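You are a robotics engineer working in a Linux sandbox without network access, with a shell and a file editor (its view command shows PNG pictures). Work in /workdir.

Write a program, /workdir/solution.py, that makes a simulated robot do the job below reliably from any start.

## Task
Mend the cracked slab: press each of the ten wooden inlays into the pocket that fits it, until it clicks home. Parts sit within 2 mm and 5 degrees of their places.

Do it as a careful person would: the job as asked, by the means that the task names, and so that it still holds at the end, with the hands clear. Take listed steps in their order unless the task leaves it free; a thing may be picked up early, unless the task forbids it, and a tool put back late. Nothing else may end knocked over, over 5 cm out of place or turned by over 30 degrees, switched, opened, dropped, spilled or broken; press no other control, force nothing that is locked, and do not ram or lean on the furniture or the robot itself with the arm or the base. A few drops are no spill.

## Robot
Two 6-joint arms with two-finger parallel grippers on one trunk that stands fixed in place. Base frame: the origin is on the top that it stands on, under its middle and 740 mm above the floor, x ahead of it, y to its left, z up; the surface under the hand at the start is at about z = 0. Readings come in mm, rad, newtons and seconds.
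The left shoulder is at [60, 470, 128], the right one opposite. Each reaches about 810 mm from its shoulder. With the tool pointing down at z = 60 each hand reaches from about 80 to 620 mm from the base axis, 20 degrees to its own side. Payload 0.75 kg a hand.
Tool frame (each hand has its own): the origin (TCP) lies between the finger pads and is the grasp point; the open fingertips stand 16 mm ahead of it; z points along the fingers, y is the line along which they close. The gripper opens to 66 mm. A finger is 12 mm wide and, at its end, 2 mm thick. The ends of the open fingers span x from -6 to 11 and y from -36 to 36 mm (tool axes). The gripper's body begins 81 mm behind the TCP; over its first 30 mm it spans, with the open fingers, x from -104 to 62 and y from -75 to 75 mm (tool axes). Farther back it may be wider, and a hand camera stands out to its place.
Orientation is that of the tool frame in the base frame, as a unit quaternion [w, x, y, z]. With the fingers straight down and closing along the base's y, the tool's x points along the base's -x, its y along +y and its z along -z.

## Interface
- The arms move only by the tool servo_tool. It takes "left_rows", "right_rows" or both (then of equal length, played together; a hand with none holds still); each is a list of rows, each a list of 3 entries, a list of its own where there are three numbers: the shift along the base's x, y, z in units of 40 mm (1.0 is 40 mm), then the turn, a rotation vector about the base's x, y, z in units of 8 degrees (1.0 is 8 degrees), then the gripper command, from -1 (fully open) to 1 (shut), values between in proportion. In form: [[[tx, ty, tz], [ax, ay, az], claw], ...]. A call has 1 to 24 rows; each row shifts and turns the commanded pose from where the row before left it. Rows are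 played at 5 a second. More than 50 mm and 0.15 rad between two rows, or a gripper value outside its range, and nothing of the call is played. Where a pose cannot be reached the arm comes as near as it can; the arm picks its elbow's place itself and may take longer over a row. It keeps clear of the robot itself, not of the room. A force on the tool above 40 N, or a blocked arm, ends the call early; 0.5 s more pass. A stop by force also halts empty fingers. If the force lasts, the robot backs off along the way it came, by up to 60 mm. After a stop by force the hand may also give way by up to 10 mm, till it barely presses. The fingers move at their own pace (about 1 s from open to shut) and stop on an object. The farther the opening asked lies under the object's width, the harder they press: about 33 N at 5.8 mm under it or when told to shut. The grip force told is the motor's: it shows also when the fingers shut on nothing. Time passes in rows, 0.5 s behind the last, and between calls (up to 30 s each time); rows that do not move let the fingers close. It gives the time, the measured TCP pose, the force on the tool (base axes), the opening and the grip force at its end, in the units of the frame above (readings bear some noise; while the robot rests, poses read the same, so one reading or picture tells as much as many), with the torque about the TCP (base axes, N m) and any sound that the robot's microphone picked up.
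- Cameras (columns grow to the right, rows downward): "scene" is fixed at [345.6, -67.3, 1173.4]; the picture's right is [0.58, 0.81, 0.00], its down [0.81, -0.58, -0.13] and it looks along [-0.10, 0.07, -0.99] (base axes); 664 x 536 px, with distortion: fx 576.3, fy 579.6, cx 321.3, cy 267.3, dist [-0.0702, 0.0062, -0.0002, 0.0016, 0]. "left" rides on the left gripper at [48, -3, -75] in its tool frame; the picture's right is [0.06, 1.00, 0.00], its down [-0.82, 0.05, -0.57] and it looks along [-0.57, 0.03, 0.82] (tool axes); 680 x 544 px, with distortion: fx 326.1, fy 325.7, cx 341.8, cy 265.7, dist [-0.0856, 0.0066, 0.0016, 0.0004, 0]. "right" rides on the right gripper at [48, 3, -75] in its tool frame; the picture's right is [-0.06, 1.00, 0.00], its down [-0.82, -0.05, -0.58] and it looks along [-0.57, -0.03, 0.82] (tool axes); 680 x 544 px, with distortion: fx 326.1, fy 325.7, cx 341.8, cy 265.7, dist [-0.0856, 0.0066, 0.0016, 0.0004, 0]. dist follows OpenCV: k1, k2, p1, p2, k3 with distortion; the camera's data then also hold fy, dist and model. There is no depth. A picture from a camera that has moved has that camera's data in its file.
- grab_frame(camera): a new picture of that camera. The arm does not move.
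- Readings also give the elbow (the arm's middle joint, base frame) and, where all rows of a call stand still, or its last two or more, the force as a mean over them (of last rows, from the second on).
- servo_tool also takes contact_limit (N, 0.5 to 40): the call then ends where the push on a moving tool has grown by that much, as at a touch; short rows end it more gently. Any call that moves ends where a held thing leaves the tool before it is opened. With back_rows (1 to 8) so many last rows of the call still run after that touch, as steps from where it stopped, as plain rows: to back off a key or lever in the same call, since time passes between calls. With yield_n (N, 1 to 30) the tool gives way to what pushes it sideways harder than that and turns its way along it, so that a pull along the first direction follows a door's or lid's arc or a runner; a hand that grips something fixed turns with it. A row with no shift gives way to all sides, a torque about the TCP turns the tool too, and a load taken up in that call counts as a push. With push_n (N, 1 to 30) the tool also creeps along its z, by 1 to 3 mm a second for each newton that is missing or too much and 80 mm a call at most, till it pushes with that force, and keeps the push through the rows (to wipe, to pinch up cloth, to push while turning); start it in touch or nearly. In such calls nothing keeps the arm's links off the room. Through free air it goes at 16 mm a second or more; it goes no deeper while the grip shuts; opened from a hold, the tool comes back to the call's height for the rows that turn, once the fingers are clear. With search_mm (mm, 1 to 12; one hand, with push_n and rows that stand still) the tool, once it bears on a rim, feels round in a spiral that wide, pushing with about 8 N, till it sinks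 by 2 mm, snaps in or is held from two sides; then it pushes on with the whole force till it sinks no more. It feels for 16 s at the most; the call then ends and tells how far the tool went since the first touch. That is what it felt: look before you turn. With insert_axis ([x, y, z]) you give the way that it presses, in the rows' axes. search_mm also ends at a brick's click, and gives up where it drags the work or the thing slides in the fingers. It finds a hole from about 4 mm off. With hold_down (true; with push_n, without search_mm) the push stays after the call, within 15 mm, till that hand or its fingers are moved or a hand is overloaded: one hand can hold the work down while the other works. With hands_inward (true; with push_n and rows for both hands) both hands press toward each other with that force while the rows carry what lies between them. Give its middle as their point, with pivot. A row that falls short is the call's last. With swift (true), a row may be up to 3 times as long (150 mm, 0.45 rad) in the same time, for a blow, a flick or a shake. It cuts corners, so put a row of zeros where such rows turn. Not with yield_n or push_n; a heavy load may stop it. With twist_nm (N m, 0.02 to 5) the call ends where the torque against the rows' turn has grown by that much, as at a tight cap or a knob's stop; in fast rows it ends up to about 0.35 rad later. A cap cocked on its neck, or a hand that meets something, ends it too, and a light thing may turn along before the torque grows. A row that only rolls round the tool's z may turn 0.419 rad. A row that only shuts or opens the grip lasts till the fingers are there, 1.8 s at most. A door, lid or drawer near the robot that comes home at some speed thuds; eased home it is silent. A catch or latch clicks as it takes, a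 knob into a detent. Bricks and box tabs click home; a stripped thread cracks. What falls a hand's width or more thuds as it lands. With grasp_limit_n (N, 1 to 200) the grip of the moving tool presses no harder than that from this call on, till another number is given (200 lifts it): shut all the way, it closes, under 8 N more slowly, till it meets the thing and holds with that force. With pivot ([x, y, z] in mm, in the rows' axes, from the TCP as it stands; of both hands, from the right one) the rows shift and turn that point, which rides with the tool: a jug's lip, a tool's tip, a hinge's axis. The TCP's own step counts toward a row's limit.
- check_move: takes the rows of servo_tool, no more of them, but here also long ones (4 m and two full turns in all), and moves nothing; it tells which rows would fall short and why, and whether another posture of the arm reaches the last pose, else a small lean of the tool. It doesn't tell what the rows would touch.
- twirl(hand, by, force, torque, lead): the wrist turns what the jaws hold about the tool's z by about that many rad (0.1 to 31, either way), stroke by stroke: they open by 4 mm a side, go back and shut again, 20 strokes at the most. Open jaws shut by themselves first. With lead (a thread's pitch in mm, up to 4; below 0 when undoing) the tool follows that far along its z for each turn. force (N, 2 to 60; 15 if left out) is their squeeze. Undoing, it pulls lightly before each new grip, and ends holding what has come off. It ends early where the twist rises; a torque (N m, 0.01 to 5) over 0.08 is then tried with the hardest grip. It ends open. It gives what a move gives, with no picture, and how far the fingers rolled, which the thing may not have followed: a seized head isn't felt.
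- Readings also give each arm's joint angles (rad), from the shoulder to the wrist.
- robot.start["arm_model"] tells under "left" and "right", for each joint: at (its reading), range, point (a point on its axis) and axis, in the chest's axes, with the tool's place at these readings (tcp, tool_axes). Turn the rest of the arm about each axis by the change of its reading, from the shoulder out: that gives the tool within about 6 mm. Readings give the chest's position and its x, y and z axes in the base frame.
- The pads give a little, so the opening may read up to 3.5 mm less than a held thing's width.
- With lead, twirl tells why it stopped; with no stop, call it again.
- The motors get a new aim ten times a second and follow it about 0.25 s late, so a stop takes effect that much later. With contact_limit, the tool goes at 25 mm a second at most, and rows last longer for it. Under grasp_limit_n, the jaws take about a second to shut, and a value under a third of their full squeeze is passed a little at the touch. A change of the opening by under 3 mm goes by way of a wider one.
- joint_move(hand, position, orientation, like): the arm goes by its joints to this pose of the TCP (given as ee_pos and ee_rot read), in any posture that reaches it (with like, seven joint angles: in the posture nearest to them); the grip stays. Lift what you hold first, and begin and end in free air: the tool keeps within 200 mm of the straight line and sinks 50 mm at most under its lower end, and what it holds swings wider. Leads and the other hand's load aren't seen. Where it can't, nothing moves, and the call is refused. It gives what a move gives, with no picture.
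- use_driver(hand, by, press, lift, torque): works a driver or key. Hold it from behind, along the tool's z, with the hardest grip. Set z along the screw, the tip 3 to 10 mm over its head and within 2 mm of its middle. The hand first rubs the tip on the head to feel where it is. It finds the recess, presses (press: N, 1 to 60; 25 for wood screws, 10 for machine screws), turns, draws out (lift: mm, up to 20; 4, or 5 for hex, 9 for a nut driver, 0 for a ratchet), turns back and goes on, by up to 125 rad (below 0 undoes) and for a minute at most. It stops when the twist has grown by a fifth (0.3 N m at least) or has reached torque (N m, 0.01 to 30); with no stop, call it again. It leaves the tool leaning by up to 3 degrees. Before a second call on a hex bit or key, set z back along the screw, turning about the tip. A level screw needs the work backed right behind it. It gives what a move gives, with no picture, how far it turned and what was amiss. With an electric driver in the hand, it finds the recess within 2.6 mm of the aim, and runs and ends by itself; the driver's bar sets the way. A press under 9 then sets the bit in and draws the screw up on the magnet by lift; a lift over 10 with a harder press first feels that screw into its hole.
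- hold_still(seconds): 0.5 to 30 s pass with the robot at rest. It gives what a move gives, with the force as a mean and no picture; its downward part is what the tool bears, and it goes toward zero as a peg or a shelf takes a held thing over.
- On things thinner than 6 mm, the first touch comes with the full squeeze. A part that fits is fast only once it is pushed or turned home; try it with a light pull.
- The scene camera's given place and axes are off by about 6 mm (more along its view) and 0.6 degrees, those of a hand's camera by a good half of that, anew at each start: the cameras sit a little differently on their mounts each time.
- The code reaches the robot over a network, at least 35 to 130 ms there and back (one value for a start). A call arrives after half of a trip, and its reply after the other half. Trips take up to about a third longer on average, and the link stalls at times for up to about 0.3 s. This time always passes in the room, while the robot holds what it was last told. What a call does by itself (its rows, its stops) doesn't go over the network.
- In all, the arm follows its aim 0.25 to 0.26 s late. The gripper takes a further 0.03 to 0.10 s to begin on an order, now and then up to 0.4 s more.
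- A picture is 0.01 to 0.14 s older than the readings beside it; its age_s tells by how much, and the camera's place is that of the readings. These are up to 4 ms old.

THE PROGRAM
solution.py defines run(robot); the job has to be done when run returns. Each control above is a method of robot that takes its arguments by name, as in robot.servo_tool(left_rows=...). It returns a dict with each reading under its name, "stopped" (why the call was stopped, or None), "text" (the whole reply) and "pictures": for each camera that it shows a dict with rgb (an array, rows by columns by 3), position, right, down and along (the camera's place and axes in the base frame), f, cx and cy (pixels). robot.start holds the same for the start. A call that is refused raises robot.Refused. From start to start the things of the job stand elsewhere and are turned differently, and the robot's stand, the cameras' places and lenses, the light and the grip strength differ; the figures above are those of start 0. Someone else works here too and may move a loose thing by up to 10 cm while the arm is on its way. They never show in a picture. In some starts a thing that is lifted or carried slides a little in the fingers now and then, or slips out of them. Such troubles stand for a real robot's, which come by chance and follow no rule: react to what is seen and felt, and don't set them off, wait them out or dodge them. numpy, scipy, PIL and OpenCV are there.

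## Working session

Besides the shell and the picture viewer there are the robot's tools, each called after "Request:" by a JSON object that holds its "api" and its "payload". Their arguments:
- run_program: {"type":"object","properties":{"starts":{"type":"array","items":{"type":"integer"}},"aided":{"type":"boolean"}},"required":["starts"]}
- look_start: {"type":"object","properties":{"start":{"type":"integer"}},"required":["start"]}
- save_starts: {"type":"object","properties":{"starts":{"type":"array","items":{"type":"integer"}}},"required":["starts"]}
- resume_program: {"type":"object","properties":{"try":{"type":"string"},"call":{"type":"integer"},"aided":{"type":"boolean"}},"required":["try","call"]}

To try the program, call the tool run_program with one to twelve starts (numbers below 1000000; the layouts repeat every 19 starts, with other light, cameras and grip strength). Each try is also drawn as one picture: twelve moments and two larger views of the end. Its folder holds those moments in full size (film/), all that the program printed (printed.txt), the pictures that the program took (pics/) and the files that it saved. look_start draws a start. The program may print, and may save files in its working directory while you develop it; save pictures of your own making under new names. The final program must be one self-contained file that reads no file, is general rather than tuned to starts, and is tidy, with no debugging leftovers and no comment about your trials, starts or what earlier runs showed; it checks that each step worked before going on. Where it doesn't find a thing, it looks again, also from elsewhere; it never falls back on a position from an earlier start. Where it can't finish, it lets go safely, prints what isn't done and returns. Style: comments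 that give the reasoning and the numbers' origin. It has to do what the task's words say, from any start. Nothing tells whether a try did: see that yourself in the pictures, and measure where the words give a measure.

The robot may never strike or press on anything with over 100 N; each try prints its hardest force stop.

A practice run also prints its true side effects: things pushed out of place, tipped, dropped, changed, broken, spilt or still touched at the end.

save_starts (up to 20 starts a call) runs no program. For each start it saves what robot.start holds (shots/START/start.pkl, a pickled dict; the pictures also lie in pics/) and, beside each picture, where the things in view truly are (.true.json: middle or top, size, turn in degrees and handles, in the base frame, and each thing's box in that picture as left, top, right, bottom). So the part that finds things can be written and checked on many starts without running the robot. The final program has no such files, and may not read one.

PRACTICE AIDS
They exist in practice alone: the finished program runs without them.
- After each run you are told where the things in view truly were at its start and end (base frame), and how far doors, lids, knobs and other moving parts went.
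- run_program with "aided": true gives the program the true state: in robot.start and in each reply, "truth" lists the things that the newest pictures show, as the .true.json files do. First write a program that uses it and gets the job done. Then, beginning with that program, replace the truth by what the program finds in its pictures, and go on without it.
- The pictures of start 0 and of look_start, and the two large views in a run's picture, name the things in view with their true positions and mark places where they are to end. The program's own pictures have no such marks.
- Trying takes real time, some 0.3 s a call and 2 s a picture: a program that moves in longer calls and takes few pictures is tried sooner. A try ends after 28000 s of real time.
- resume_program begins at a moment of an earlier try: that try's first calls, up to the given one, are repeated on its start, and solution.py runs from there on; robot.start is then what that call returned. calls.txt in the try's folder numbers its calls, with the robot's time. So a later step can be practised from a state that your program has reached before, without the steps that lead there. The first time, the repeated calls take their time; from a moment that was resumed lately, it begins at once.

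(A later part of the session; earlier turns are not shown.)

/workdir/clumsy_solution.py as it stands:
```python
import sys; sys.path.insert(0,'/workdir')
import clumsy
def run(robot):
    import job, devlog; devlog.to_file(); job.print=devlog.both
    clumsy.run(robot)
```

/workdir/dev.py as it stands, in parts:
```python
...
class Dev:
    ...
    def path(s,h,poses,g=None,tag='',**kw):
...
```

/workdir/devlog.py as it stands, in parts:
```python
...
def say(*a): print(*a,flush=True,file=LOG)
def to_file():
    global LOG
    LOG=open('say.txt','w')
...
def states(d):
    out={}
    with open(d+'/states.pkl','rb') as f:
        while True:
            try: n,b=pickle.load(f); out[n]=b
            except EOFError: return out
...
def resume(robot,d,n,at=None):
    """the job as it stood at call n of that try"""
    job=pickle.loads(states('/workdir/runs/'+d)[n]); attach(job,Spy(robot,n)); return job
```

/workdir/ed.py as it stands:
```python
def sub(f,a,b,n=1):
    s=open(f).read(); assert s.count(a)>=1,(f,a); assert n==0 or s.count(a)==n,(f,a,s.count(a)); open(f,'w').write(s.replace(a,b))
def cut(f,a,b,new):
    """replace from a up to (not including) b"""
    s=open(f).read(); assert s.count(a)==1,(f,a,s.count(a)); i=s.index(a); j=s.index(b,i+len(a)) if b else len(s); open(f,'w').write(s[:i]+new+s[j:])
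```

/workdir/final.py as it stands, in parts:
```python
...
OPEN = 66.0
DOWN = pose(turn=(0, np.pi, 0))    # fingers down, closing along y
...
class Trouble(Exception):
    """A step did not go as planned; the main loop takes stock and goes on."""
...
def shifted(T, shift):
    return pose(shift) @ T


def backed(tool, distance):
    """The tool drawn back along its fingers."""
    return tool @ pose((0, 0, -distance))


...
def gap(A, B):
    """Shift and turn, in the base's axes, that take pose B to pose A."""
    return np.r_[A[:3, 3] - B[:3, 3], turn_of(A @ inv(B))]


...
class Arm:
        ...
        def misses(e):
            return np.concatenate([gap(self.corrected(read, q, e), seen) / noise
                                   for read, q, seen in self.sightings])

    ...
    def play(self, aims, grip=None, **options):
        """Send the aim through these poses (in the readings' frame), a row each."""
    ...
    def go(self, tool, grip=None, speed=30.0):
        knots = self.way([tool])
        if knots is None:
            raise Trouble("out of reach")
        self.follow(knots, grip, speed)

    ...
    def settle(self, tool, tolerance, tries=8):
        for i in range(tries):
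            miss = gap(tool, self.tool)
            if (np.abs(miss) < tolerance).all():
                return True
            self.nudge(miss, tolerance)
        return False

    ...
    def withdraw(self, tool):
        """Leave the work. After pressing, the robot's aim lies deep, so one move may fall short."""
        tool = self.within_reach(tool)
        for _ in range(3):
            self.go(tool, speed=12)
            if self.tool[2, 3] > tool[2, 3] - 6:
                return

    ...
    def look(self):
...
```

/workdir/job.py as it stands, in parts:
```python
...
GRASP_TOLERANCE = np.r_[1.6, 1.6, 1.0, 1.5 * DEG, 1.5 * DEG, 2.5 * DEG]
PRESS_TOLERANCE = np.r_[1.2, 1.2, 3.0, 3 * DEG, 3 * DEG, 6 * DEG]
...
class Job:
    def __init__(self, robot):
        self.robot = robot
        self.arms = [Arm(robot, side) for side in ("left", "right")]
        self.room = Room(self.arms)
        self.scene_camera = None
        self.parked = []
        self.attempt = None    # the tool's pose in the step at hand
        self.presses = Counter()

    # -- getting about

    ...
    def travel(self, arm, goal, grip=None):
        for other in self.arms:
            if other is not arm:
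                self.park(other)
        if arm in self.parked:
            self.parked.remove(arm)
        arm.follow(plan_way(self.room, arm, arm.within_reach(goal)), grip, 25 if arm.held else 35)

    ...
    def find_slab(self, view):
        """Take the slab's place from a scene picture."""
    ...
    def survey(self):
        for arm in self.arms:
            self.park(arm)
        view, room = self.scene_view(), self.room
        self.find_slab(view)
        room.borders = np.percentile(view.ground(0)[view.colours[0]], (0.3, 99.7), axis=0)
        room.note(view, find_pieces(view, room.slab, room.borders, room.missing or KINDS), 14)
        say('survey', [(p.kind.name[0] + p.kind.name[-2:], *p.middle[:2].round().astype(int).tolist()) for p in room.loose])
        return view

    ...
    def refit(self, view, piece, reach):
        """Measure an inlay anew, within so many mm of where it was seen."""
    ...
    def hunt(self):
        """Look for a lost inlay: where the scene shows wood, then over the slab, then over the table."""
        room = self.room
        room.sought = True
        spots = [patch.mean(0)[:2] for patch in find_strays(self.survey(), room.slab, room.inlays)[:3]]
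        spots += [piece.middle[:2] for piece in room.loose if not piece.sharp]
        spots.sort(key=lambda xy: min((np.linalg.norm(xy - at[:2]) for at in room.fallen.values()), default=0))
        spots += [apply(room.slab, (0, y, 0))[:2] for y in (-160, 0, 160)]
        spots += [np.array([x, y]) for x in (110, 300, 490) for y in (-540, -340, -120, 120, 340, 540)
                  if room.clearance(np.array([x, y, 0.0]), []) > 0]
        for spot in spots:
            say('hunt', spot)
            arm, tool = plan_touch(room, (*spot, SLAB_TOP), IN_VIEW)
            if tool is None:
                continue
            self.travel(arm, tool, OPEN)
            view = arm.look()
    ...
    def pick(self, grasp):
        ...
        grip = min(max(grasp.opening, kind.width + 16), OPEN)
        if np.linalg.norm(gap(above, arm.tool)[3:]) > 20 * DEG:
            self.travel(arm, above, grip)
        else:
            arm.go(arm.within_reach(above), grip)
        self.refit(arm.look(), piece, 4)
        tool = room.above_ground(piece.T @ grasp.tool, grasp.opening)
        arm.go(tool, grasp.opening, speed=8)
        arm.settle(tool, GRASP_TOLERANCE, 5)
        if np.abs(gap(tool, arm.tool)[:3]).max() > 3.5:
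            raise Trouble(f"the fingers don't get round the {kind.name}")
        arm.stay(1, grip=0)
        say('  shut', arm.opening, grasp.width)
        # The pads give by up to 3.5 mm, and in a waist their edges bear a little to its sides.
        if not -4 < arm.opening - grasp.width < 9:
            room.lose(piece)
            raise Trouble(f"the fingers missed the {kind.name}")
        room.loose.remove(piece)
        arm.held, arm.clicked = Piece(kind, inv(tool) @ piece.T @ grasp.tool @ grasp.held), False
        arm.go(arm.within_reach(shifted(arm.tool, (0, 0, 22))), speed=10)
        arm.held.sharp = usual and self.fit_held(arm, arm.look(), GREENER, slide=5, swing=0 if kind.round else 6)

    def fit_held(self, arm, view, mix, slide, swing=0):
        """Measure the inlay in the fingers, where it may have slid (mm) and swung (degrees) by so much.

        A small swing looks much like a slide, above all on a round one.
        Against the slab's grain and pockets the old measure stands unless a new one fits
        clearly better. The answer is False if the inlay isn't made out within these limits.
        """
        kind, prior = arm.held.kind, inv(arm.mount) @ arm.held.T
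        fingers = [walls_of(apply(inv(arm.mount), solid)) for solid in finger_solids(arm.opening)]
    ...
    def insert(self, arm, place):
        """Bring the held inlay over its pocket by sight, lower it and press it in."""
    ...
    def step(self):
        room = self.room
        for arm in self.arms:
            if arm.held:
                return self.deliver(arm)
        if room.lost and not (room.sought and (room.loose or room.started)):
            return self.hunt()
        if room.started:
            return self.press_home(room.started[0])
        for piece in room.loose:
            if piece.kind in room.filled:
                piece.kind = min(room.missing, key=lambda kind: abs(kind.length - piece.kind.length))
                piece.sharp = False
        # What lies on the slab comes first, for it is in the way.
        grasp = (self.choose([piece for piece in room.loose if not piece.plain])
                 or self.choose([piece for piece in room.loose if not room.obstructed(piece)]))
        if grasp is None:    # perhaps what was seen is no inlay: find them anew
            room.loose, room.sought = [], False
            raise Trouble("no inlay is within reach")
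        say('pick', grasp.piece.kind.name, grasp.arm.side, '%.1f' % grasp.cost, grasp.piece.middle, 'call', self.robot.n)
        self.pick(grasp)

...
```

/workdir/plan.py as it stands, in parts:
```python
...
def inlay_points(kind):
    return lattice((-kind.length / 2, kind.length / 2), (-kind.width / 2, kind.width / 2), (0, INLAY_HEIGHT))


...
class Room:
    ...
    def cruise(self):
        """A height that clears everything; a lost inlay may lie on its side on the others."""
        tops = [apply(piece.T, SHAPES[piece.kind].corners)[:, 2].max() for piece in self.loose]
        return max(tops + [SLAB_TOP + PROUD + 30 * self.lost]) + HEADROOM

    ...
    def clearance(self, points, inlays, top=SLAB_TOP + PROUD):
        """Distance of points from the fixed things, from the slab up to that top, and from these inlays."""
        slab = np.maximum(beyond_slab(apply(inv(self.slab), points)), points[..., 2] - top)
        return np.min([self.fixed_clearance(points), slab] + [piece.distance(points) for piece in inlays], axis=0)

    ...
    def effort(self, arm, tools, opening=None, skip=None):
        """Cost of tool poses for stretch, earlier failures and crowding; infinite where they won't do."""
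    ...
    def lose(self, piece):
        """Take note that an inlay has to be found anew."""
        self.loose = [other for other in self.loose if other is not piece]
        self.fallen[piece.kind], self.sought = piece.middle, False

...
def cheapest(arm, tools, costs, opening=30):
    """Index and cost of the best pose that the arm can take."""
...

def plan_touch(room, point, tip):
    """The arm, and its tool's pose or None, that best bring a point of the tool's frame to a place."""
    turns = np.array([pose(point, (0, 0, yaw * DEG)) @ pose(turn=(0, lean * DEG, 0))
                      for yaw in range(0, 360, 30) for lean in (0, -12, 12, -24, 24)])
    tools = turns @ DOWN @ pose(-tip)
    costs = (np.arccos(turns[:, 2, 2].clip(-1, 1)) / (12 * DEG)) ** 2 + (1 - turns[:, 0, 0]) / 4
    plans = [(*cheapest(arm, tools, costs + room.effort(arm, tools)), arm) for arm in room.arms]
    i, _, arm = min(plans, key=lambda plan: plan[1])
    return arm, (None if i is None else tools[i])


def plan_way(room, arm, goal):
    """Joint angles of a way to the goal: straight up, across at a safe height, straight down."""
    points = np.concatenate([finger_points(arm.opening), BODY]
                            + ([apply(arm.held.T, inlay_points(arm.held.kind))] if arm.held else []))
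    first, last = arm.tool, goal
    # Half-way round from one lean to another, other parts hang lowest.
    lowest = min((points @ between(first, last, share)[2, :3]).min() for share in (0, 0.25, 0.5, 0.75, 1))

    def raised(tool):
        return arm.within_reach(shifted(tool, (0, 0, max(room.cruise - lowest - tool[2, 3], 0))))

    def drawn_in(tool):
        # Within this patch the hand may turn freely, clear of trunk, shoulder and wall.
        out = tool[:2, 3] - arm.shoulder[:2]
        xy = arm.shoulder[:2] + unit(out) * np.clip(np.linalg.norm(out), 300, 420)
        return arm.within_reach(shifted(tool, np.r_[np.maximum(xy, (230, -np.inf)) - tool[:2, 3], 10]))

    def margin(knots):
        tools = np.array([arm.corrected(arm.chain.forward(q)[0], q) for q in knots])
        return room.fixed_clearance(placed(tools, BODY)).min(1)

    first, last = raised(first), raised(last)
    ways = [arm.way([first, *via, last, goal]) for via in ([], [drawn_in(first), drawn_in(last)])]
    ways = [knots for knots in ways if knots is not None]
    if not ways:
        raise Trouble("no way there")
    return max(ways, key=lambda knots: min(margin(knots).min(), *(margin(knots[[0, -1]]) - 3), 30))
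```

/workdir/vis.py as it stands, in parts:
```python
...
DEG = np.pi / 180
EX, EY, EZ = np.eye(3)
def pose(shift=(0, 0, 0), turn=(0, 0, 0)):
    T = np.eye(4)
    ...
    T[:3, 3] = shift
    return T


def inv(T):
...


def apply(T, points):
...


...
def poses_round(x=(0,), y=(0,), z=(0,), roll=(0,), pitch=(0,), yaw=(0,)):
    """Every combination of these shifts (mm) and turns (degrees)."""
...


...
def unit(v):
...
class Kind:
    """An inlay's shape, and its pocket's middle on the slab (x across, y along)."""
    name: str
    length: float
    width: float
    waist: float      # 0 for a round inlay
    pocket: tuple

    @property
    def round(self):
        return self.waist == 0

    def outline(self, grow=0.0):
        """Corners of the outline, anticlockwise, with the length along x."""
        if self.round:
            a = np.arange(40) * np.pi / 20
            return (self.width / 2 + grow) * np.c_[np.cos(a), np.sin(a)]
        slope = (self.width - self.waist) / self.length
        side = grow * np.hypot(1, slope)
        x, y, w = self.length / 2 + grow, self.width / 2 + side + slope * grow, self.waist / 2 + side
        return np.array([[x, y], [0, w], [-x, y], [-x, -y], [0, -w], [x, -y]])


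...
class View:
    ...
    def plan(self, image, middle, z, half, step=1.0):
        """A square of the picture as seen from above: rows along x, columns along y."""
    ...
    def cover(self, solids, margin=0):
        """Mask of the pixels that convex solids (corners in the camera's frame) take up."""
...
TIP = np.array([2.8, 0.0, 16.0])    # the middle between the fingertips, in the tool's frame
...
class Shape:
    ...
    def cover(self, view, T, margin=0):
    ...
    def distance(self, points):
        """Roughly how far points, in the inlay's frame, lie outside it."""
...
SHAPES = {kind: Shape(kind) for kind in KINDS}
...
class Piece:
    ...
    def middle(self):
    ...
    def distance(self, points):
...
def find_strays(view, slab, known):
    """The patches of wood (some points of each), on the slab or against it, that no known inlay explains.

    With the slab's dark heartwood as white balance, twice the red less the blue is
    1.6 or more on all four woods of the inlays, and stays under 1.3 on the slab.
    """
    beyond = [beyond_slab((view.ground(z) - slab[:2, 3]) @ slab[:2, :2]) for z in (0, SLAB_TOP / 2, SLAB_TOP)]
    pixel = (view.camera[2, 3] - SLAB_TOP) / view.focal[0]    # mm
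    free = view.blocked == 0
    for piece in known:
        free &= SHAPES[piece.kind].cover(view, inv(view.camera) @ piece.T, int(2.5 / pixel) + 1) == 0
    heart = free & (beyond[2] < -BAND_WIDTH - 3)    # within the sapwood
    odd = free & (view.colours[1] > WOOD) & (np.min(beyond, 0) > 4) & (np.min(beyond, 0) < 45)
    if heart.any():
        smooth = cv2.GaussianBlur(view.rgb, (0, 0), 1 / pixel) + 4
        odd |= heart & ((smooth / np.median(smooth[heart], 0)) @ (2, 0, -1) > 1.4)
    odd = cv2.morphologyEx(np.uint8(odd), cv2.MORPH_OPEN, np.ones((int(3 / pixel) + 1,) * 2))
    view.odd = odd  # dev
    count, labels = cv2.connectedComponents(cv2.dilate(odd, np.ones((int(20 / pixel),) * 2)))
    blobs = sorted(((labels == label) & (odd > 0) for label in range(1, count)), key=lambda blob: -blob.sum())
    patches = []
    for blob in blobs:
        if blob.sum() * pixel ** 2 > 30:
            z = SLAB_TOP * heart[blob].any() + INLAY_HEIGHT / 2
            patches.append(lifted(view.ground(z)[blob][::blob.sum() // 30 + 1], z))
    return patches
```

View /workdir/v/a.png

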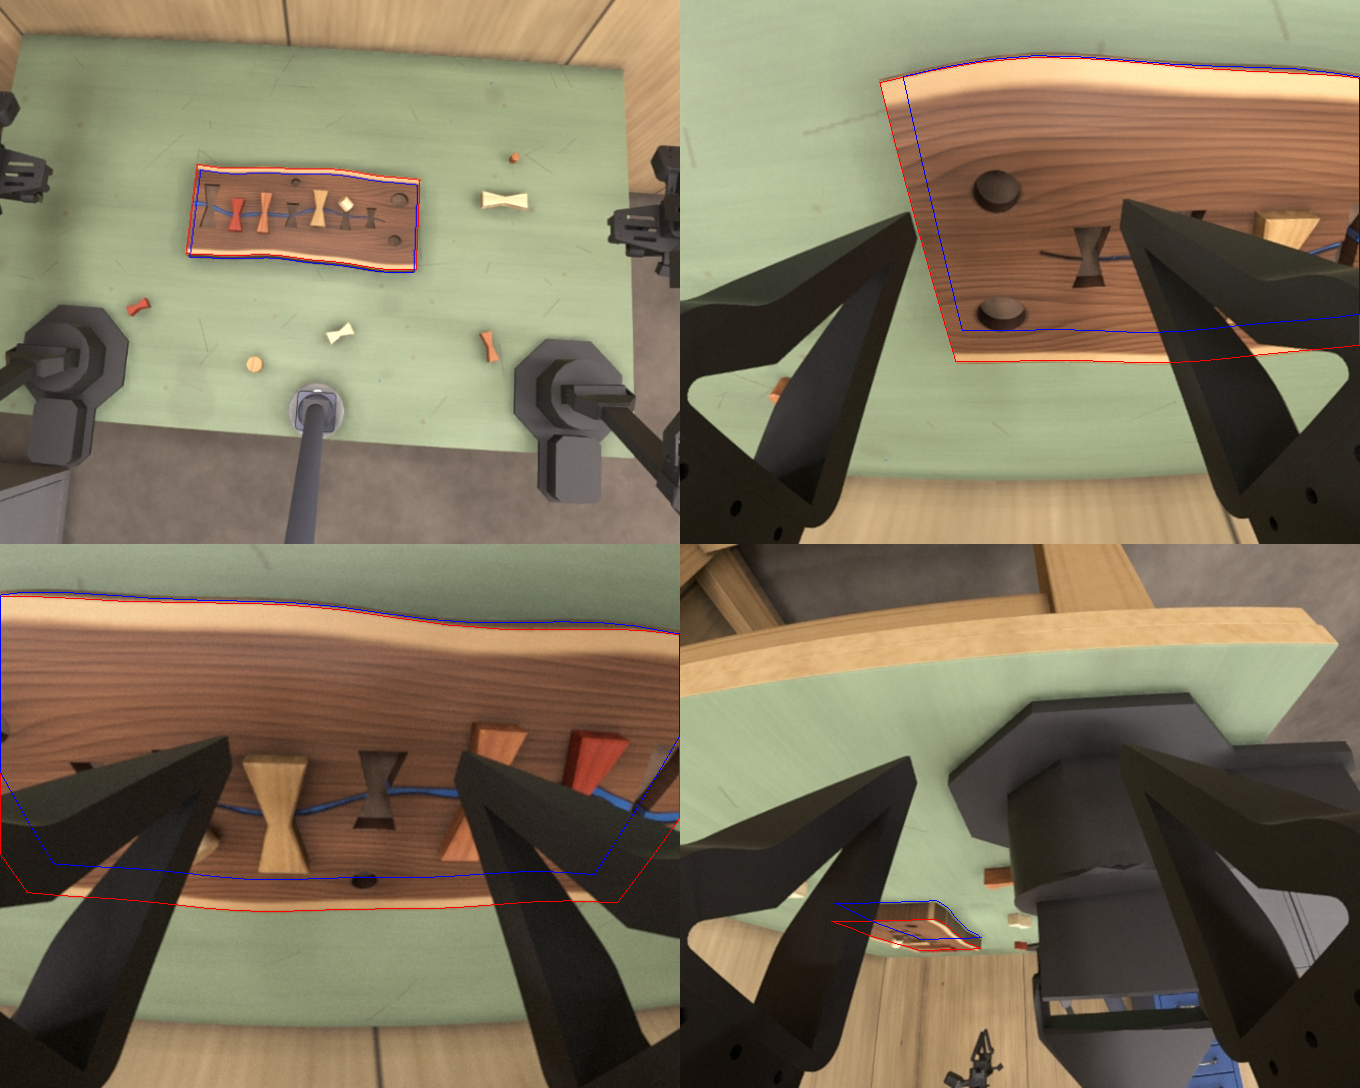

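```bash
cd /workdir && python - <<'E'
from ed import *
sub('vis.py',"""    With the slab's dark heartwood as white balance, twice the red less the blue is
    1.6 or more on all four woods of the inlays, and stays under 1.3 on the slab.
""","""    With the slab's dark heartwood as white balance, twice the red less the blue is 1.6 or
    more on all four woods of the inlays, unless the red is cut off at white; the red itself
    is then 1.6 or more. On the slab both stay under 1.35.
""")
sub('vis.py',"""        odd |= heart & ((smooth / np.median(smooth[heart], 0)) @ (2, 0, -1) > 1.4)
""","""        red, _, blue = np.moveaxis(smooth / np.median(smooth[heart], 0), -1, 0)
        odd |= heart & ((2 * red - blue > 1.4) | (red > 1.45))
""")
sub('job.py',"""        spots += [apply(room.slab, (0, y, 0))[:2] for y in (-160, 0, 160)]
""","""        spots += [apply(room.slab, (0, y, 0))[:2] for y in (-180, -90, 0, 90, 180)]    # 90 mm show between the fingers
""")
sub('job.py',"""        self.find_slab(view)
        room.borders =""","""        self.find_slab(view)
        for arm in self.arms:
            if arm.held:
                view.blocked |= SHAPES[arm.held.kind].cover(view, inv(view.camera) @ arm.tool @ arm.held.T, 8)
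        room.borders =""")
# drag
cut('plan.py','def plan_touch(room, point, tip):','def plan_way(','''def plan_touch(room, point, tip, piece=None):
    """The arm, and its tool's pose or None, that best bring a point of the tool's frame to a place.

    If that is on a loose inlay, the shut fingers keep clear of what is round it.
    """
    turns = np.array([pose(point, (0, 0, yaw * DEG)) @ pose(turn=(0, lean * DEG, 0))
                      for yaw in range(0, 360, 30) for lean in (0, -12, 12, -24, 24)])
    tools = turns @ DOWN @ pose(-tip)
    costs = (np.arccos(turns[:, 2, 2].clip(-1, 1)) / (12 * DEG)) ** 2 + (1 - turns[:, 0, 0]) / 4
    plans = [(*cheapest(arm, tools, costs + room.effort(arm, tools, piece and 0, piece)), arm) for arm in room.arms]
    i, _, arm = min(plans, key=lambda plan: plan[1])
    return arm, (None if i is None else tools[i])


def plan_drag(room, piece):
    """The level shift of 40 mm along which an inlay on the table gets the most room round it."""
    points = apply(piece.T, inlay_points(piece.kind))
    others = [other for other in room.loose if other is not piece]
    ways = poses_round(yaw=range(0, 360, 15))[:, :3, 0] * 40
    # The straight way to the table's middle breaks a tie, and so keeps it from the table's edge.
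    inward = unit(np.r_[room.borders.mean(0) - piece.middle[:2], 0])
    return max(ways, key=lambda way: way @ inward / 40 + sum(
        min(room.clearance(points + share * way, others).min(), 25) for share in (0.25, 0.5, 1)))


''')
sub('job.py',"""        self.presses = Counter()
""","""        self.presses = Counter()
        self.misses = Counter()    # grasps of each kind that came to nothing
""")
sub('job.py',"""        arm.settle(tool, GRASP_TOLERANCE, 5)
        if np.abs""","""        arm.settle(tool, GRASP_TOLERANCE, 5)
        self.misses[kind] += 1
        if np.abs""")
sub('job.py',"""        room.loose.remove(piece)
        arm.held, arm.clicked =""","""        self.misses[kind] = 0
        room.loose.remove(piece)
        arm.held, arm.clicked =""")
sub('job.py',"""    def fit_held(self, arm, view, mix, slide, swing=0):""","""    def drag(self, piece):
        \"\"\"Draw an inlay out of a tight place, with the shut fingertips on its top.\"\"\"
        room = self.room
        self.misses[piece.kind] = 0
        arm, tool = plan_touch(room, piece.top, TIP, piece)
        if tool is None:
            room.lose(piece)
            raise Trouble(f"the {piece.kind.name} is out of reach")
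        self.attempt = tool
        self.travel(arm, backed(tool, 40), OPEN)
        self.refit(arm.look(), piece, 8)
        tool = shifted(tool, piece.top - apply(tool, TIP))
        way = plan_drag(room, piece)
        say('drag', piece.kind.name, piece.top, way)
        room.lose(piece)
        arm.go(shifted(tool, (0, 0, 12)), grip=2, speed=8)
        arm.settle(shifted(tool, (0, 0, 11)), PRESS_TOLERANCE, 4)
        arm.go(shifted(tool, (0, 0, -2)), speed=3)
        arm.play([shifted(arm.aim, share * way) for share in np.linspace(0, 1, 12)], push_n=3, insert_axis=[0, 0, -1])
        say('  dragged', gap(arm.tool, tool) / U, arm.force)
        arm.withdraw(shifted(arm.tool, (0, 0, 25)))

    def fit_held(self, arm, view, mix, slide, swing=0):""")
sub('vis.py',"""    @property
    def square(self):""","""    @property
    def top(self):
        \"\"\"Where its surface is, straight above its middle.\"\"\"
        column = self.middle + np.arange(0, 50, 0.5)[:, None] * EZ
        return column[self.distance(column) <= 0][-1]

    @property
    def square(self):""")
sub('job.py',"""        if grasp is None:    # perhaps what was seen is no inlay: find them anew
""","""        awkward = [piece for piece in room.loose if piece.sharp and piece.on_table
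                   and (grasp is None or piece is grasp.piece and self.misses[piece.kind] > 1)]
        if awkward:
            return self.drag(awkward[0])
        if grasp is None:    # perhaps what was seen is no inlay: find them anew
""")
sub('vis.py',"""    @property
    def plain(self):""","""    @property
    def on_table(self):
        return apply(self.T, SHAPES[self.kind].corners)[:, 2].min() < 9

    @property
    def plain(self):""")
sub('plan.py',"""        tops = [apply(piece.T, SHAPES[piece.kind].corners)[:, 2].max() for piece in self.loose]""","""        tops = [apply(piece.T, SHAPES[piece.kind].corners)[:, 2].max() for piece in self.loose]""")
E
python to.py 030_start1040 266 278 281 328 | tail; grep -n "no inlay is\|DROP\|^pick\|^hunt" runs/030_start1052/say.txt | head -60; python ts.py $(ls shots | head -40 | tr '\n' ' ') 2>&1 | cut -c1-200
```

```text
266 [array([381.4, -30. ,  41. ])]
278 []
281 []
328 []
12:pick butterfly 56 right 0.0 [ 266.7 -384.3   11. ] call 21
18:DROP butterfly 56 slab [335.3 -18.2  30. ] [ 0. -0.]
24:hunt [357.9 -35.1]
28:pick butterfly 56 right 9.1 [360.9 -36.2  40.5] call 40
37:pick round 22 right 0.0 [ 447.7 -317.4   11. ] call 58
57:pick butterfly 56 right 0.0 [210.9 -36.1  11. ] call 79
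77:pick round 16 right 1.5 [ 564.  -200.3   11. ] call 100
83:DROP round 16 slab [ 427.4 -122.8   30. ] [-0. -0.]
89:hunt [ 411.1 -107.6]
91:pick round 16 right 10.5 [ 412.3 -108.7   37.5] call 123
100:pick round 16 right 1.5 [ 526.8 -231.8   11. ] call 138
151:pick butterfly 64 left 0.0 [106.1   3.9  11. ] call 203
172:pick butterfly 80 left 0.5 [262.1 231.4  11. ] call 229
178:DROP butterfly 80 table [249.1 -22.4  30. ] [-0.  0.]
184:hunt [271.5 -42. ]
186:pick butterfly 72 right 3.3 [ 98.8 151.7  11. ] call 248
207:pick butterfly 80 right 4.2 [ 189.4 -238.9   11. ] call 273
217:pick butterfly 88 left 0.0 [186.8 -35.8  11. ] call 288
238:pick butterfly 48 right 6.6 [ 601.8 -108.1   11. ] call 311
259:pick round 30 left 9.0 [435.9 235.9  11. ] call 336
265:DROP round 30 slab [308.3  93.3  30. ] [-0. -0.]
271:hunt [303.2  94. ]
273:pick round 30 left 37.0 [302.8  92.9  44.1] call 359
282:pick round 30 left 28.2 [225.   80.5  15. ] call 377
291:pick round 30 right 0.0 [210.7  35.6  11. ] call 391
311:pick butterfly 40 left 9.4 [540.4 201.3  11. ] call 414
321:pick butterfly 40 right 0.0 [211.1  36.2  11. ] call 432
342:Trying again: no inlay is within reach
345:Trying again: no inlay is within reach
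348:Trying again: no inlay is within reach
351:Trying again: no inlay is within reach
354:Trying again: no inlay is within reach
357:Trying again: no inlay is within reach
360:Trying again: no inlay is within reach
363:Trying again: no inlay is within reach
366:Trying again: no inlay is within reach
369:Trying again: no inlay is within reach
372:Trying again: no inlay is within reach
375:Trying again: no inlay is within reach
378:Trying again: no inlay is within reach
381:Trying again: no inlay is within reach
384:Trying again: no inlay is within reach
387:Trying again: no inlay is within reach
390:Trying again: no inlay is within reach
0 0 0.60 [318.   0.] -90.0 mount 0.99 0.99 bright [111. 120.  96.] [] missed 
1 1 0.53 [318.  50.] -90.0 mount 1.00 0.99 bright [102. 117.  96.] [] missed 
10 10 0.95 [368. -50.] -90.0 mount 0.97 0.97 bright [120. 132. 107.] [] missed 
100 5 0.74 [368. -50.] -90.0 mount 1.00 0.99 bright [114. 126. 102.] ['butterfly 88 as butterfly 80 3'] missed 
101 6 0.81 [ 318. -100.] -90.0 mount 0.99 1.00 bright [129. 135. 105.] ['butterfly 48 as butterfly 40 4'] missed 
102 7 0.68 [368. -50.] -90.0 mount 0.99 0.99 bright [ 98. 111.  89.] ['round 30 as round 22 5', 'butterfly 72 as butterfly 64 3', 'butterfly 48 as round 22 15'] missed 
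103 8 0.79 [318.   0.] -90.0 mount 1.00 0.99 bright [120. 124.  94.] ['butterfly 88 as butterfly 80 7', 'butterfly 72 as butterfly 64 2', 'butterfly 80 as butterfly 64 5'] missed 
104 9 0.62 [ 318. -100.] -90.0 mount 0.99 1.00 bright [120. 133. 107.] ['butterfly 48 as butterfly 40 5', 'butterfly 88 as butterfly 80 5', 'round 30 as round 22 4'] missed 
105 10 0.89 [368. -50.] -90.0 mount 1.00 0.95 bright [124. 128. 100.] ['butterfly 64 as butterfly 56 2', 'butterfly 48 as round 22 13'] missed 
106 11 0.90 [368. -50.] -90.0 mount 1.00 1.00 bright [117. 130. 106.] [] missed 
107 12 0.79 [318. 100.] -90.0 mount 1.00 0.98 bright [119. 130. 106.] ['FALSE round 16 [393.2 366.5  11. ]', 'butterfly 80 as butterfly 48 16'] missed 
108 13 0.79 [318.   0.] -90.0 mount 1.00 0.99 bright [123. 139. 107.] ['butterfly 48 as butterfly 40 2', 'butterfly 80 as butterfly 56 10'] missed 
109 14 0.93 [368.  50.] -90.0 mount 1.00 1.00 bright [116. 128. 106.] ['butterfly 72 as butterfly 64 3'] missed 
11 11 0.80 [368. -50.] -90.0 mount 1.00 0.98 bright [107. 121. 102.] ['butterfly 72 as butterfly 64 2'] missed 
110 15 0.64 [368. -50.] -90.0 mount 1.00 1.00 bright [130. 145. 118.] [] missed 
111 16 0.86 [368.  50.] -90.0 mount 0.99 0.99 bright [137. 151. 119.] ['butterfly 64 as butterfly 56 3', 'butterfly 48 as butterfly 40 1', 'butterfly 88 as butterfly 64 12', 'round 22 as round 16 3'] 
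112 17 0.74 [368.  50.] -90.0 mount 0.95 0.99 bright [131. 133.  98.] ['butterfly 64 as round 22 24'] missed {'round 16'}
113 18 0.72 [318.   0.] -90.0 mount 0.99 0.99 bright [126. 138. 106.] ['butterfly 48 as butterfly 40 4', 'butterfly 64 as butterfly 40 15'] missed 
114 0 0.77 [318.   0.] -90.0 mount 1.00 0.97 bright [109. 118.  93.] ['butterfly 88 as butterfly 80 2'] missed 
115 1 0.69 [318.  50.] -90.0 mount 0.99 0.99 bright [103. 118.  95.] ['butterfly 72 as butterfly 48 13', 'butterfly 48 as butterfly 40 2'] missed 
116 2 0.83 [368. 100.] -90.0 mount 1.00 0.95 bright [127. 135. 102.] ['round 30 as round 16 8', 'butterfly 80 as round 16 6', 'butterfly 72 as butterfly 64 2'] missed 
117 3 0.69 [318.   0.] -90.0 mount 1.00 0.99 bright [131. 132.  98.] ['butterfly 72 as butterfly 56 7'] missed 
118 4 0.70 [368. -50.] -90.0 mount 0.99 0.98 bright [132. 153. 131.] ['butterfly 72 as butterfly 64 2', 'butterfly 48 as butterfly 40 2'] missed 
119 5 0.84 [368. -50.] -90.0 mount 0.98 0.95 bright [138. 141. 110.] ['butterfly 64 as butterfly 56 4', 'round 16 as round 16 6', 'butterfly 48 as butterfly 40 2', 'butterfly 72 as butterfly 64 1'] mi
12 12 0.78 [318. 100.] -90.0 mount 1.00 1.00 bright [113. 115.  86.] ['butterfly 40 as round 22 12', 'butterfly 56 as round 22 18'] missed 
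13 13 0.77 [318.   0.] -90.0 mount 1.00 1.00 bright [111. 123. 102.] [] missed 
14 14 0.80 [368.  50.] -90.0 mount 0.99 0.98 bright [114. 127. 106.] ['butterfly 56 as round 16 13', 'butterfly 48 as round 22 15', 'butterfly 64 as butterfly 56 2', 'butterfly 80 as butterfly 56 7'] 
15 15 0.87 [368. -50.] -90.0 mount 0.99 1.00 bright [142. 155. 121.] ['round 22 as round 16 5', 'round 30 as round 22 4', 'butterfly 64 as butterfly 56 5'] missed 
16 16 0.78 [368.  50.] -90.0 mount 1.00 0.98 bright [133. 153. 125.] [] missed 
17 17 0.71 [368.  50.] -90.0 mount 1.00 0.99 bright [105. 118.  93.] ['butterfly 40 as butterfly 40 6'] missed 
18 18 0.69 [318.   0.] -90.0 mount 1.00 1.00 bright [136. 140. 111.] ['butterfly 88 as butterfly 80 3', 'butterfly 72 as butterfly 64 4'] missed {'round 16'}
2 2 0.81 [368. 100.] -90.0 mount 1.00 0.98 bright [111. 132. 111.] ['butterfly 72 as butterfly 48 11', 'round 30 as round 16 7'] missed 
3 3 0.76 [318.   0.] -90.0 mount 0.99 1.00 bright [118. 147. 122.] ['butterfly 80 as butterfly 56 11'] missed 
4 4 0.75 [368. -50.] -90.0 mount 0.99 1.00 bright [ 95. 106.  87.] ['butterfly 48 as butterfly 40 2', 'round 30 as round 22 4'] missed 
5 5 0.75 [368. -50.] -90.0 mount 0.99 0.97 bright [114. 123.  94.] [] missed 
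6 6 0.72 [ 318. -100.] -90.0 mount 1.00 1.00 bright [111. 129. 103.] ['round 22 as round 16 4', 'butterfly 48 as butterfly 40 3'] missed 
7 7 0.70 [368. -50.] -90.0 mount 1.00 0.92 bright [109. 117.  90.] ['butterfly 88 as butterfly 48 18', 'butterfly 64 as butterfly 56 2', 'butterfly 72 as butterfly 64 3', 'butterfly 80 as butterfly 56
8 8 0.74 [318.   0.] -90.0 mount 1.00 0.99 bright [111. 124. 100.] ['butterfly 72 as butterfly 64 3'] missed 
9 9 0.59 [ 318. -100.] -90.0 mount 0.99 1.00 bright [103. 113.  93.] ['butterfly 48 as butterfly 40 5', 'butterfly 88 as butterfly 80 4', 'round 30 as round 22 4'] missed 
```

```bash
cd /workdir && python -c "import job" && grep -n "def drag\|def plan_drag\|def top\|def on_table\|red > 1.45" vis.py plan.py job.py && sed -n 336,346p runs/030_start1052/say.txt && python - <<'E'
import sys; sys.path.insert(0,'/workdir')
from devlog import *
from job import *
import clumsy
S=states('/workdir/runs/030_start1052')
for n in sorted(S)[-46:-36]:
    j=pickle.loads(S[n]); print(n,[(p.kind.name,p.sharp,p.middle) for p in j.room.loose],list(k.name for k in j.room.fallen),len(j.room.seated))
E
ls runs/030_start1052; tail -3 runs/030_start1052/calls.txt
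```

```text
vis.py:805:    def top(self):
vis.py:816:    def on_table(self):
vis.py:905:        odd |= heart & ((2 * red - blue > 1.4) | (red > 1.45))
plan.py:382:def plan_drag(room, piece):
job.py:294:    def drag(self, piece):
  down [-0.8  0.4  0.3  0.2  0.3 -0.4] [-1.7 -2.2  0.5]
      push 6 [ 384.3 -172.3   58.4] [-0.3 -0.9  9.9] False
    #453 718.5 stopped in row 2 (right hand): it sank and bears again, or is held from two sides; the commanded pose is now the measured one ['heard: snap']
      push 12 search_mm [ 384.  -173.    47.8] [ 0.1 -0.4  3.5] True
  searched [ -0.    0.2 -12.7   0.1   0.2  -0.5]
      push 2 [ 383.7 -173.    47.8] [1.1 1.4 6. ] True
Trying again: no inlay is within reach
  scene slab 0.94 [ 0.2 -0.1 -1.  -0.  -0.  -0.1]
survey [('b80', 272, -42)]
Trying again: no inlay is within reach
  scene slab 0.93 [ 0.  -0.2 -0.9  0.  -0.  -0. ]
193 [('butterfly 80', np.False_, array([ 189.4, -239. ,   11. ])), ('butterfly 64', np.False_, array([106.1,   3.9,  11. ])), ('butterfly 72', np.False_, array([ 98.8, 151.8,  11. ])), ('butterfly 48', np.True_, array([ 601.8, -108.1,   11. ])), ('butterfly 80', np.False_, array([262.1, 231.4,  11. ])), ('round 30', np.False_, array([434.7, 236.5,  11. ])), ('butterfly 40', np.False_, array([538.7, 202.3,  11. ]))] [] 2
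203 [('butterfly 80', np.False_, array([ 189.4, -239. ,   11. ])), ('butterfly 64', np.False_, array([106.1,   3.9,  11. ])), ('butterfly 72', np.False_, array([ 98.8, 151.8,  11. ])), ('butterfly 48', np.True_, array([ 601.8, -108.1,   11. ])), ('butterfly 80', np.False_, array([262.1, 231.4,  11. ])), ('round 30', np.False_, array([434.7, 236.5,  11. ])), ('butterfly 40', np.False_, array([538.7, 202.3,  11. ]))] [] 3
216 [('butterfly 80', np.False_, array([ 189.4, -239. ,   11. ])), ('butterfly 72', np.False_, array([ 98.8, 151.8,  11. ])), ('butterfly 48', np.True_, array([ 601.8, -108.1,   11. ])), ('butterfly 80', np.False_, array([262.1, 231.4,  11. ])), ('round 30', np.False_, array([434.7, 236.5,  11. ])), ('butterfly 40', np.False_, array([538.7, 202.3,  11. ]))] [] 3
229 [('butterfly 80', np.False_, array([ 189.4, -239. ,   11. ])), ('butterfly 72', np.False_, array([ 98.8, 151.8,  11. ])), ('butterfly 48', np.True_, array([ 601.8, -108.1,   11. ])), ('butterfly 80', np.False_, array([262.1, 231.4,  11. ])), ('round 30', np.False_, array([434.7, 236.5,  11. ])), ('butterfly 40', np.False_, array([538.7, 202.3,  11. ]))] [] 4
237 [('butterfly 80', np.False_, array([ 189.4, -239. ,   11. ])), ('butterfly 72', np.False_, array([ 98.8, 151.8,  11. ])), ('butterfly 48', np.True_, array([ 601.8, -108.1,   11. ])), ('round 30', np.True_, array([435.9, 235.9,  11. ])), ('butterfly 40', np.False_, array([538.7, 202.3,  11. ]))] [] 4
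240 [('butterfly 80', np.False_, array([ 189.4, -239. ,   11. ])), ('butterfly 72', np.False_, array([ 98.8, 151.8,  11. ])), ('butterfly 48', np.True_, array([ 601.8, -108.1,   11. ])), ('round 30', np.True_, array([435.9, 235.9,  11. ])), ('butterfly 40', np.False_, array([538.7, 202.3,  11. ]))] [] 4
245 [('butterfly 80', np.False_, array([ 189.5, -238.9,   11. ])), ('butterfly 72', np.False_, array([ 98.8, 151.8,  11. ])), ('butterfly 48', np.True_, array([ 601.8, -108.1,   11. ])), ('round 30', np.True_, array([435.9, 235.9,  11. ])), ('butterfly 40', np.False_, array([538.8, 202.4,  11. ])), ('butterfly 80', np.False_, array([271.5, -41.2,  11. ]))] ['butterfly 80'] 4
248 [('butterfly 80', np.False_, array([ 189.4, -238.9,   11. ])), ('butterfly 72', np.False_, array([ 98.8, 151.7,  11. ])), ('butterfly 48', np.True_, array([ 601.8, -108.1,   11. ])), ('round 30', np.True_, array([435.9, 235.9,  11. ])), ('butterfly 40', np.False_, array([538.8, 202.4,  11. ])), ('butterfly 80', True, array([272.9, -39.8,  10.8]))] [] 4
258 [('butterfly 80', np.False_, array([ 189.4, -238.9,   11. ])), ('butterfly 48', np.True_, array([ 601.8, -108.1,   11. ])), ('round 30', np.True_, array([435.9, 235.9,  11. ])), ('butterfly 40', np.False_, array([538.8, 202.4,  11. ])), ('butterfly 80', True, array([272.9, -39.8,  10.8]))] [] 4
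273 [('butterfly 80', np.False_, array([ 189.4, -238.9,   11. ])), ('butterfly 48', np.True_, array([ 601.8, -108.1,   11. ])), ('round 30', np.True_, array([435.9, 235.9,  11. ])), ('butterfly 40', np.False_, array([538.8, 202.4,  11. ])), ('butterfly 80', True, array([272.9, -39.8,  10.8]))] [] 5
calls.txt
film
film.png
log.pkl
pics
printed.txt
records.pkl
say.txt
solution.py
states.pkl
475 738.1 s grab_frame
476 738.7 s grab_frame
477 739.3 s grab_frame
```

```bash
cd /workdir && cat > solution.py <<'E'
import sys; sys.path.insert(0,'/workdir')
import clumsy, job as J, devlog
from collections import Counter
def run(robot):
    devlog.to_file(); J.print=devlog.both
    job=devlog.resume(robot,'030_start1052',248); job.to_drop=[]; job.misses=Counter()
    p=[p for p in job.room.loose if p.sharp and p.kind.name=='butterfly 80'][0]
    job.drag(p)
    for _ in range(3): job.step()
E
```

```text
(no output)
```

Request:
{"api": "resume_program", "payload": {"try": "030_start1052", "call": 248}}

```text
start 1052: the program ran to its end; ended at 465 s after 41 calls; force stops 0; side effects: none; picture: runs/031_start1052/film.png
truly, at the start (base frame, mm): butterfly inlay middle [187.0, -237.0, 11.0], turned -126.0 degrees; butterfly inlay middle [103.0, 4.0, 11.0], turned 130.0 degrees; butterfly inlay middle [258.0, 230.0, 11.0], turned 4.0 degrees; butterfly inlay middle [598.0, -108.0, 11.0], turned -45.0 degrees; butterfly inlay middle [96.0, 151.0, 11.0], turned -170.0 degrees; butterfly inlay middle [264.0, -384.0, 11.0], turned 94.0 degrees; butterfly inlay middle [533.0, 202.0, 11.0], turned 105.0 degrees; round inlay middle [429.0, 236.0, 11.0], turned 126.0 degrees; round inlay middle [443.0, -319.0, 11.0], turned -94.0 degrees; round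 inlay middle [559.0, -200.0, 11.0], turned 126.0 degrees; cracked slab middle [368.0, -50.0, 15.0], turned -90.0 degrees
truly, at the end (base frame, mm): butterfly inlay middle [187.0, -237.0, 11.0], turned -126.0 degrees; butterfly inlay middle [358.0, 83.0, 29.0], turned 90.0 degrees; butterfly inlay middle [368.0, 29.0, 35.0], turned -89.0 degrees; butterfly inlay middle [598.0, -108.0, 11.0], turned -45.0 degrees; butterfly inlay middle [96.0, 151.0, 11.0], turned -170.0 degrees; butterfly inlay middle [375.0, -127.0, 29.0], turned 91.0 degrees; butterfly inlay middle [533.0, 202.0, 11.0], turned 105.0 degrees; round inlay middle [429.0, 236.0, 11.0], turned 126.0 degrees; round inlay middle [333.0, -223.0, 29.0], turned -96.0 degrees; round inlay middle [435.0, -24.0, 29.0], turned 28.0 degrees; cracked slab middle [371.0, -47.0, 15.0], turned -89.0 degrees
```

```bash
cd /workdir && cat runs/031_start1052/say.txt | cut -c1-220
```

```text
  refit 0.81 243 [-0.8 -0.  -0.2  1.4  1.2 -0.4]
drag butterfly 80 [272.1 -39.9  21.5] [-40.   0.   0.]
      settled 0 [-1.2  0.3 -1.1 -0.4 -0.  -0.2]
  dragged [-28.5  -1.2   0.6   0.5  -0.9  -0.2] [6.6 5.8 7.1]
  scene slab 0.93 [ 0.   0.1  0.3  0.  -0.   0. ]
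survey [('b80', 189, -239), ('b72', 99, 152), ('b48', 602, -108), ('r30', 436, 236), ('b40', 539, 202), ('b80', 243, -41)]
hunt [242.9 -40.9]
  examine butterfly 80 1.00 275 [ 0.2 -0.3 -1.9 -0.2 -1.7 -1. ]
pick butterfly 80 left 0.5 [245.3 -39.9   9.1] call 258
  examine butterfly 80 1.00 164 [ 0.5  0.2 -1.4  1.3 -0.1 -1. ]
  refit 1.00 208 [-0.2  0.1  0.   1.2  2.5  0.1]
      settled 1 [-0.5 -0.9  0.4  0.4  0.1 -0. ]
  shut 10.9 9.6
  held 1.00 92 [-1.7  0.1  2.8  0.3 -0.8  0.1]
deliver butterfly 80 0.1 11.7
  still 1.00 92
  held 1.00 92 [ 0.  0. -0. -0.  0. -0.]
  slab 0.95 452 [ 0.8 -0.2  0.2  0.  -0.1  0. ]
  still 1.00 92
  held 1.00 92 [-0. -0.  0. -0.  0.  0.]
  slab 0.82 275 [ 0.2  0.3  0.1  0.1 -0.2  0. ]
      unsettled [-0.8  0.5  1.6 -0.2  0.   0.1]
  hover [-1.1  0.8  1.4  0.   0.2 -0.1]
  down [-0.9  0.  -1.  -0.2  0.1 -0.2] [-3.6  5.1 10.2]
      push 6 [366.4  29.6  56.7] [-4.3  7.1  9. ] False
    #282 454.5 stopped in row 2 (left hand): it sank and bears again, or is held from two sides; the commanded pose is now the measured one []
      push 12 search_mm [365.3  29.5  50.1] [-1.4 -0.3  0.6] False
  searched [ 0.3 -0.3 -7.8 -0.6 -0.1 -0.4]
      push 12 [365.4  29.6  49.7] [-2.2  1.8 15.4] False
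      push 12 [365.6  29.6  49.7] [-2.9  2.2 13.7] False
      push 20 [365.8  29.7  49.7] [-5.1  8.  20.9] False
      push 2 [365.7  29.6  50. ] [-6.   9.4  2.9] False
```

View /workdir/runs/031_start1052/film.png

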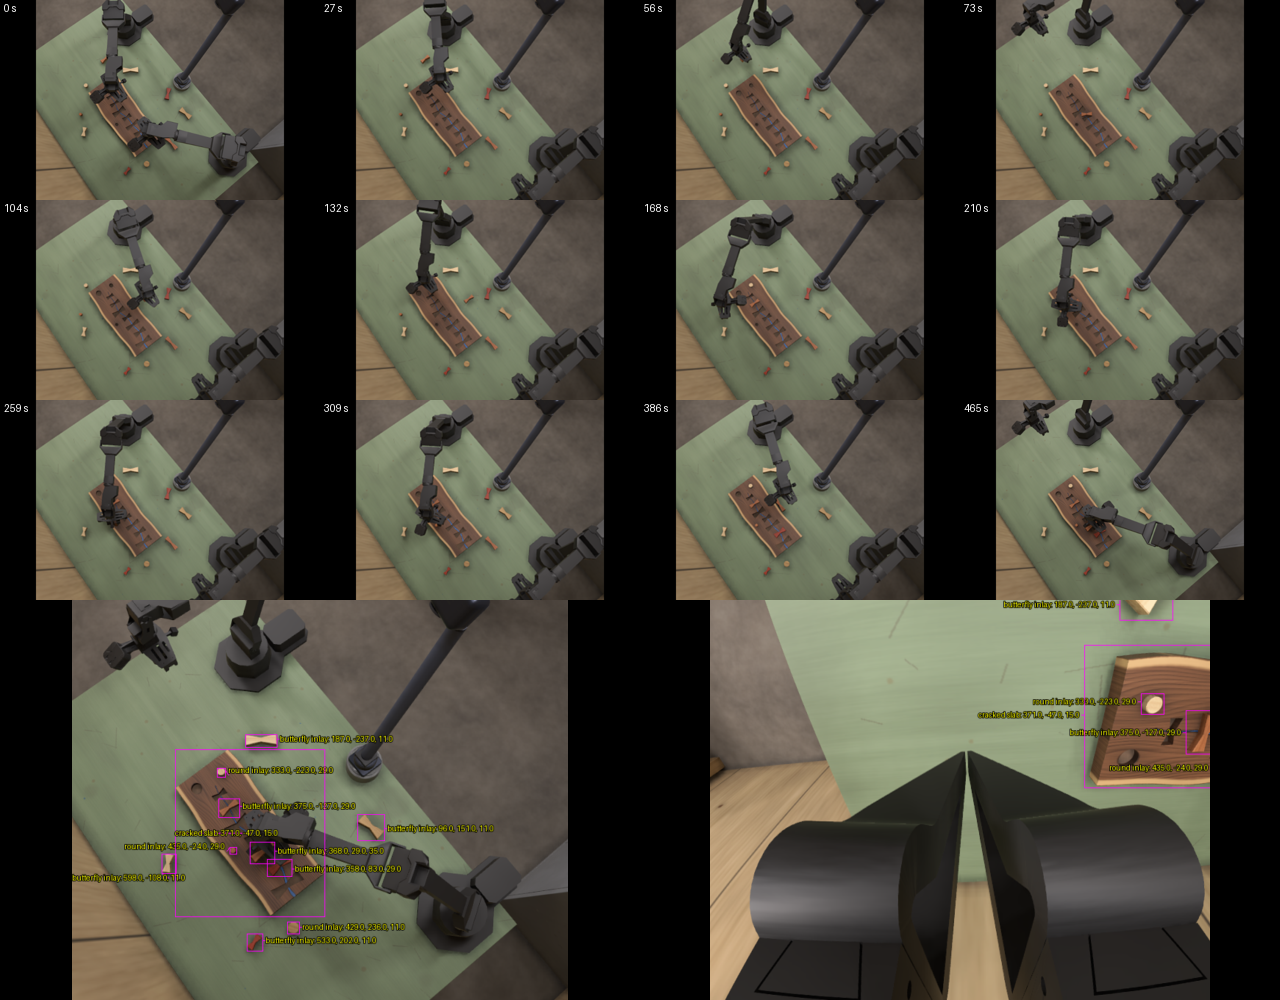

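```bash
cd /workdir && cp clumsy_solution.py solution.py
```

```text
(no output)
```

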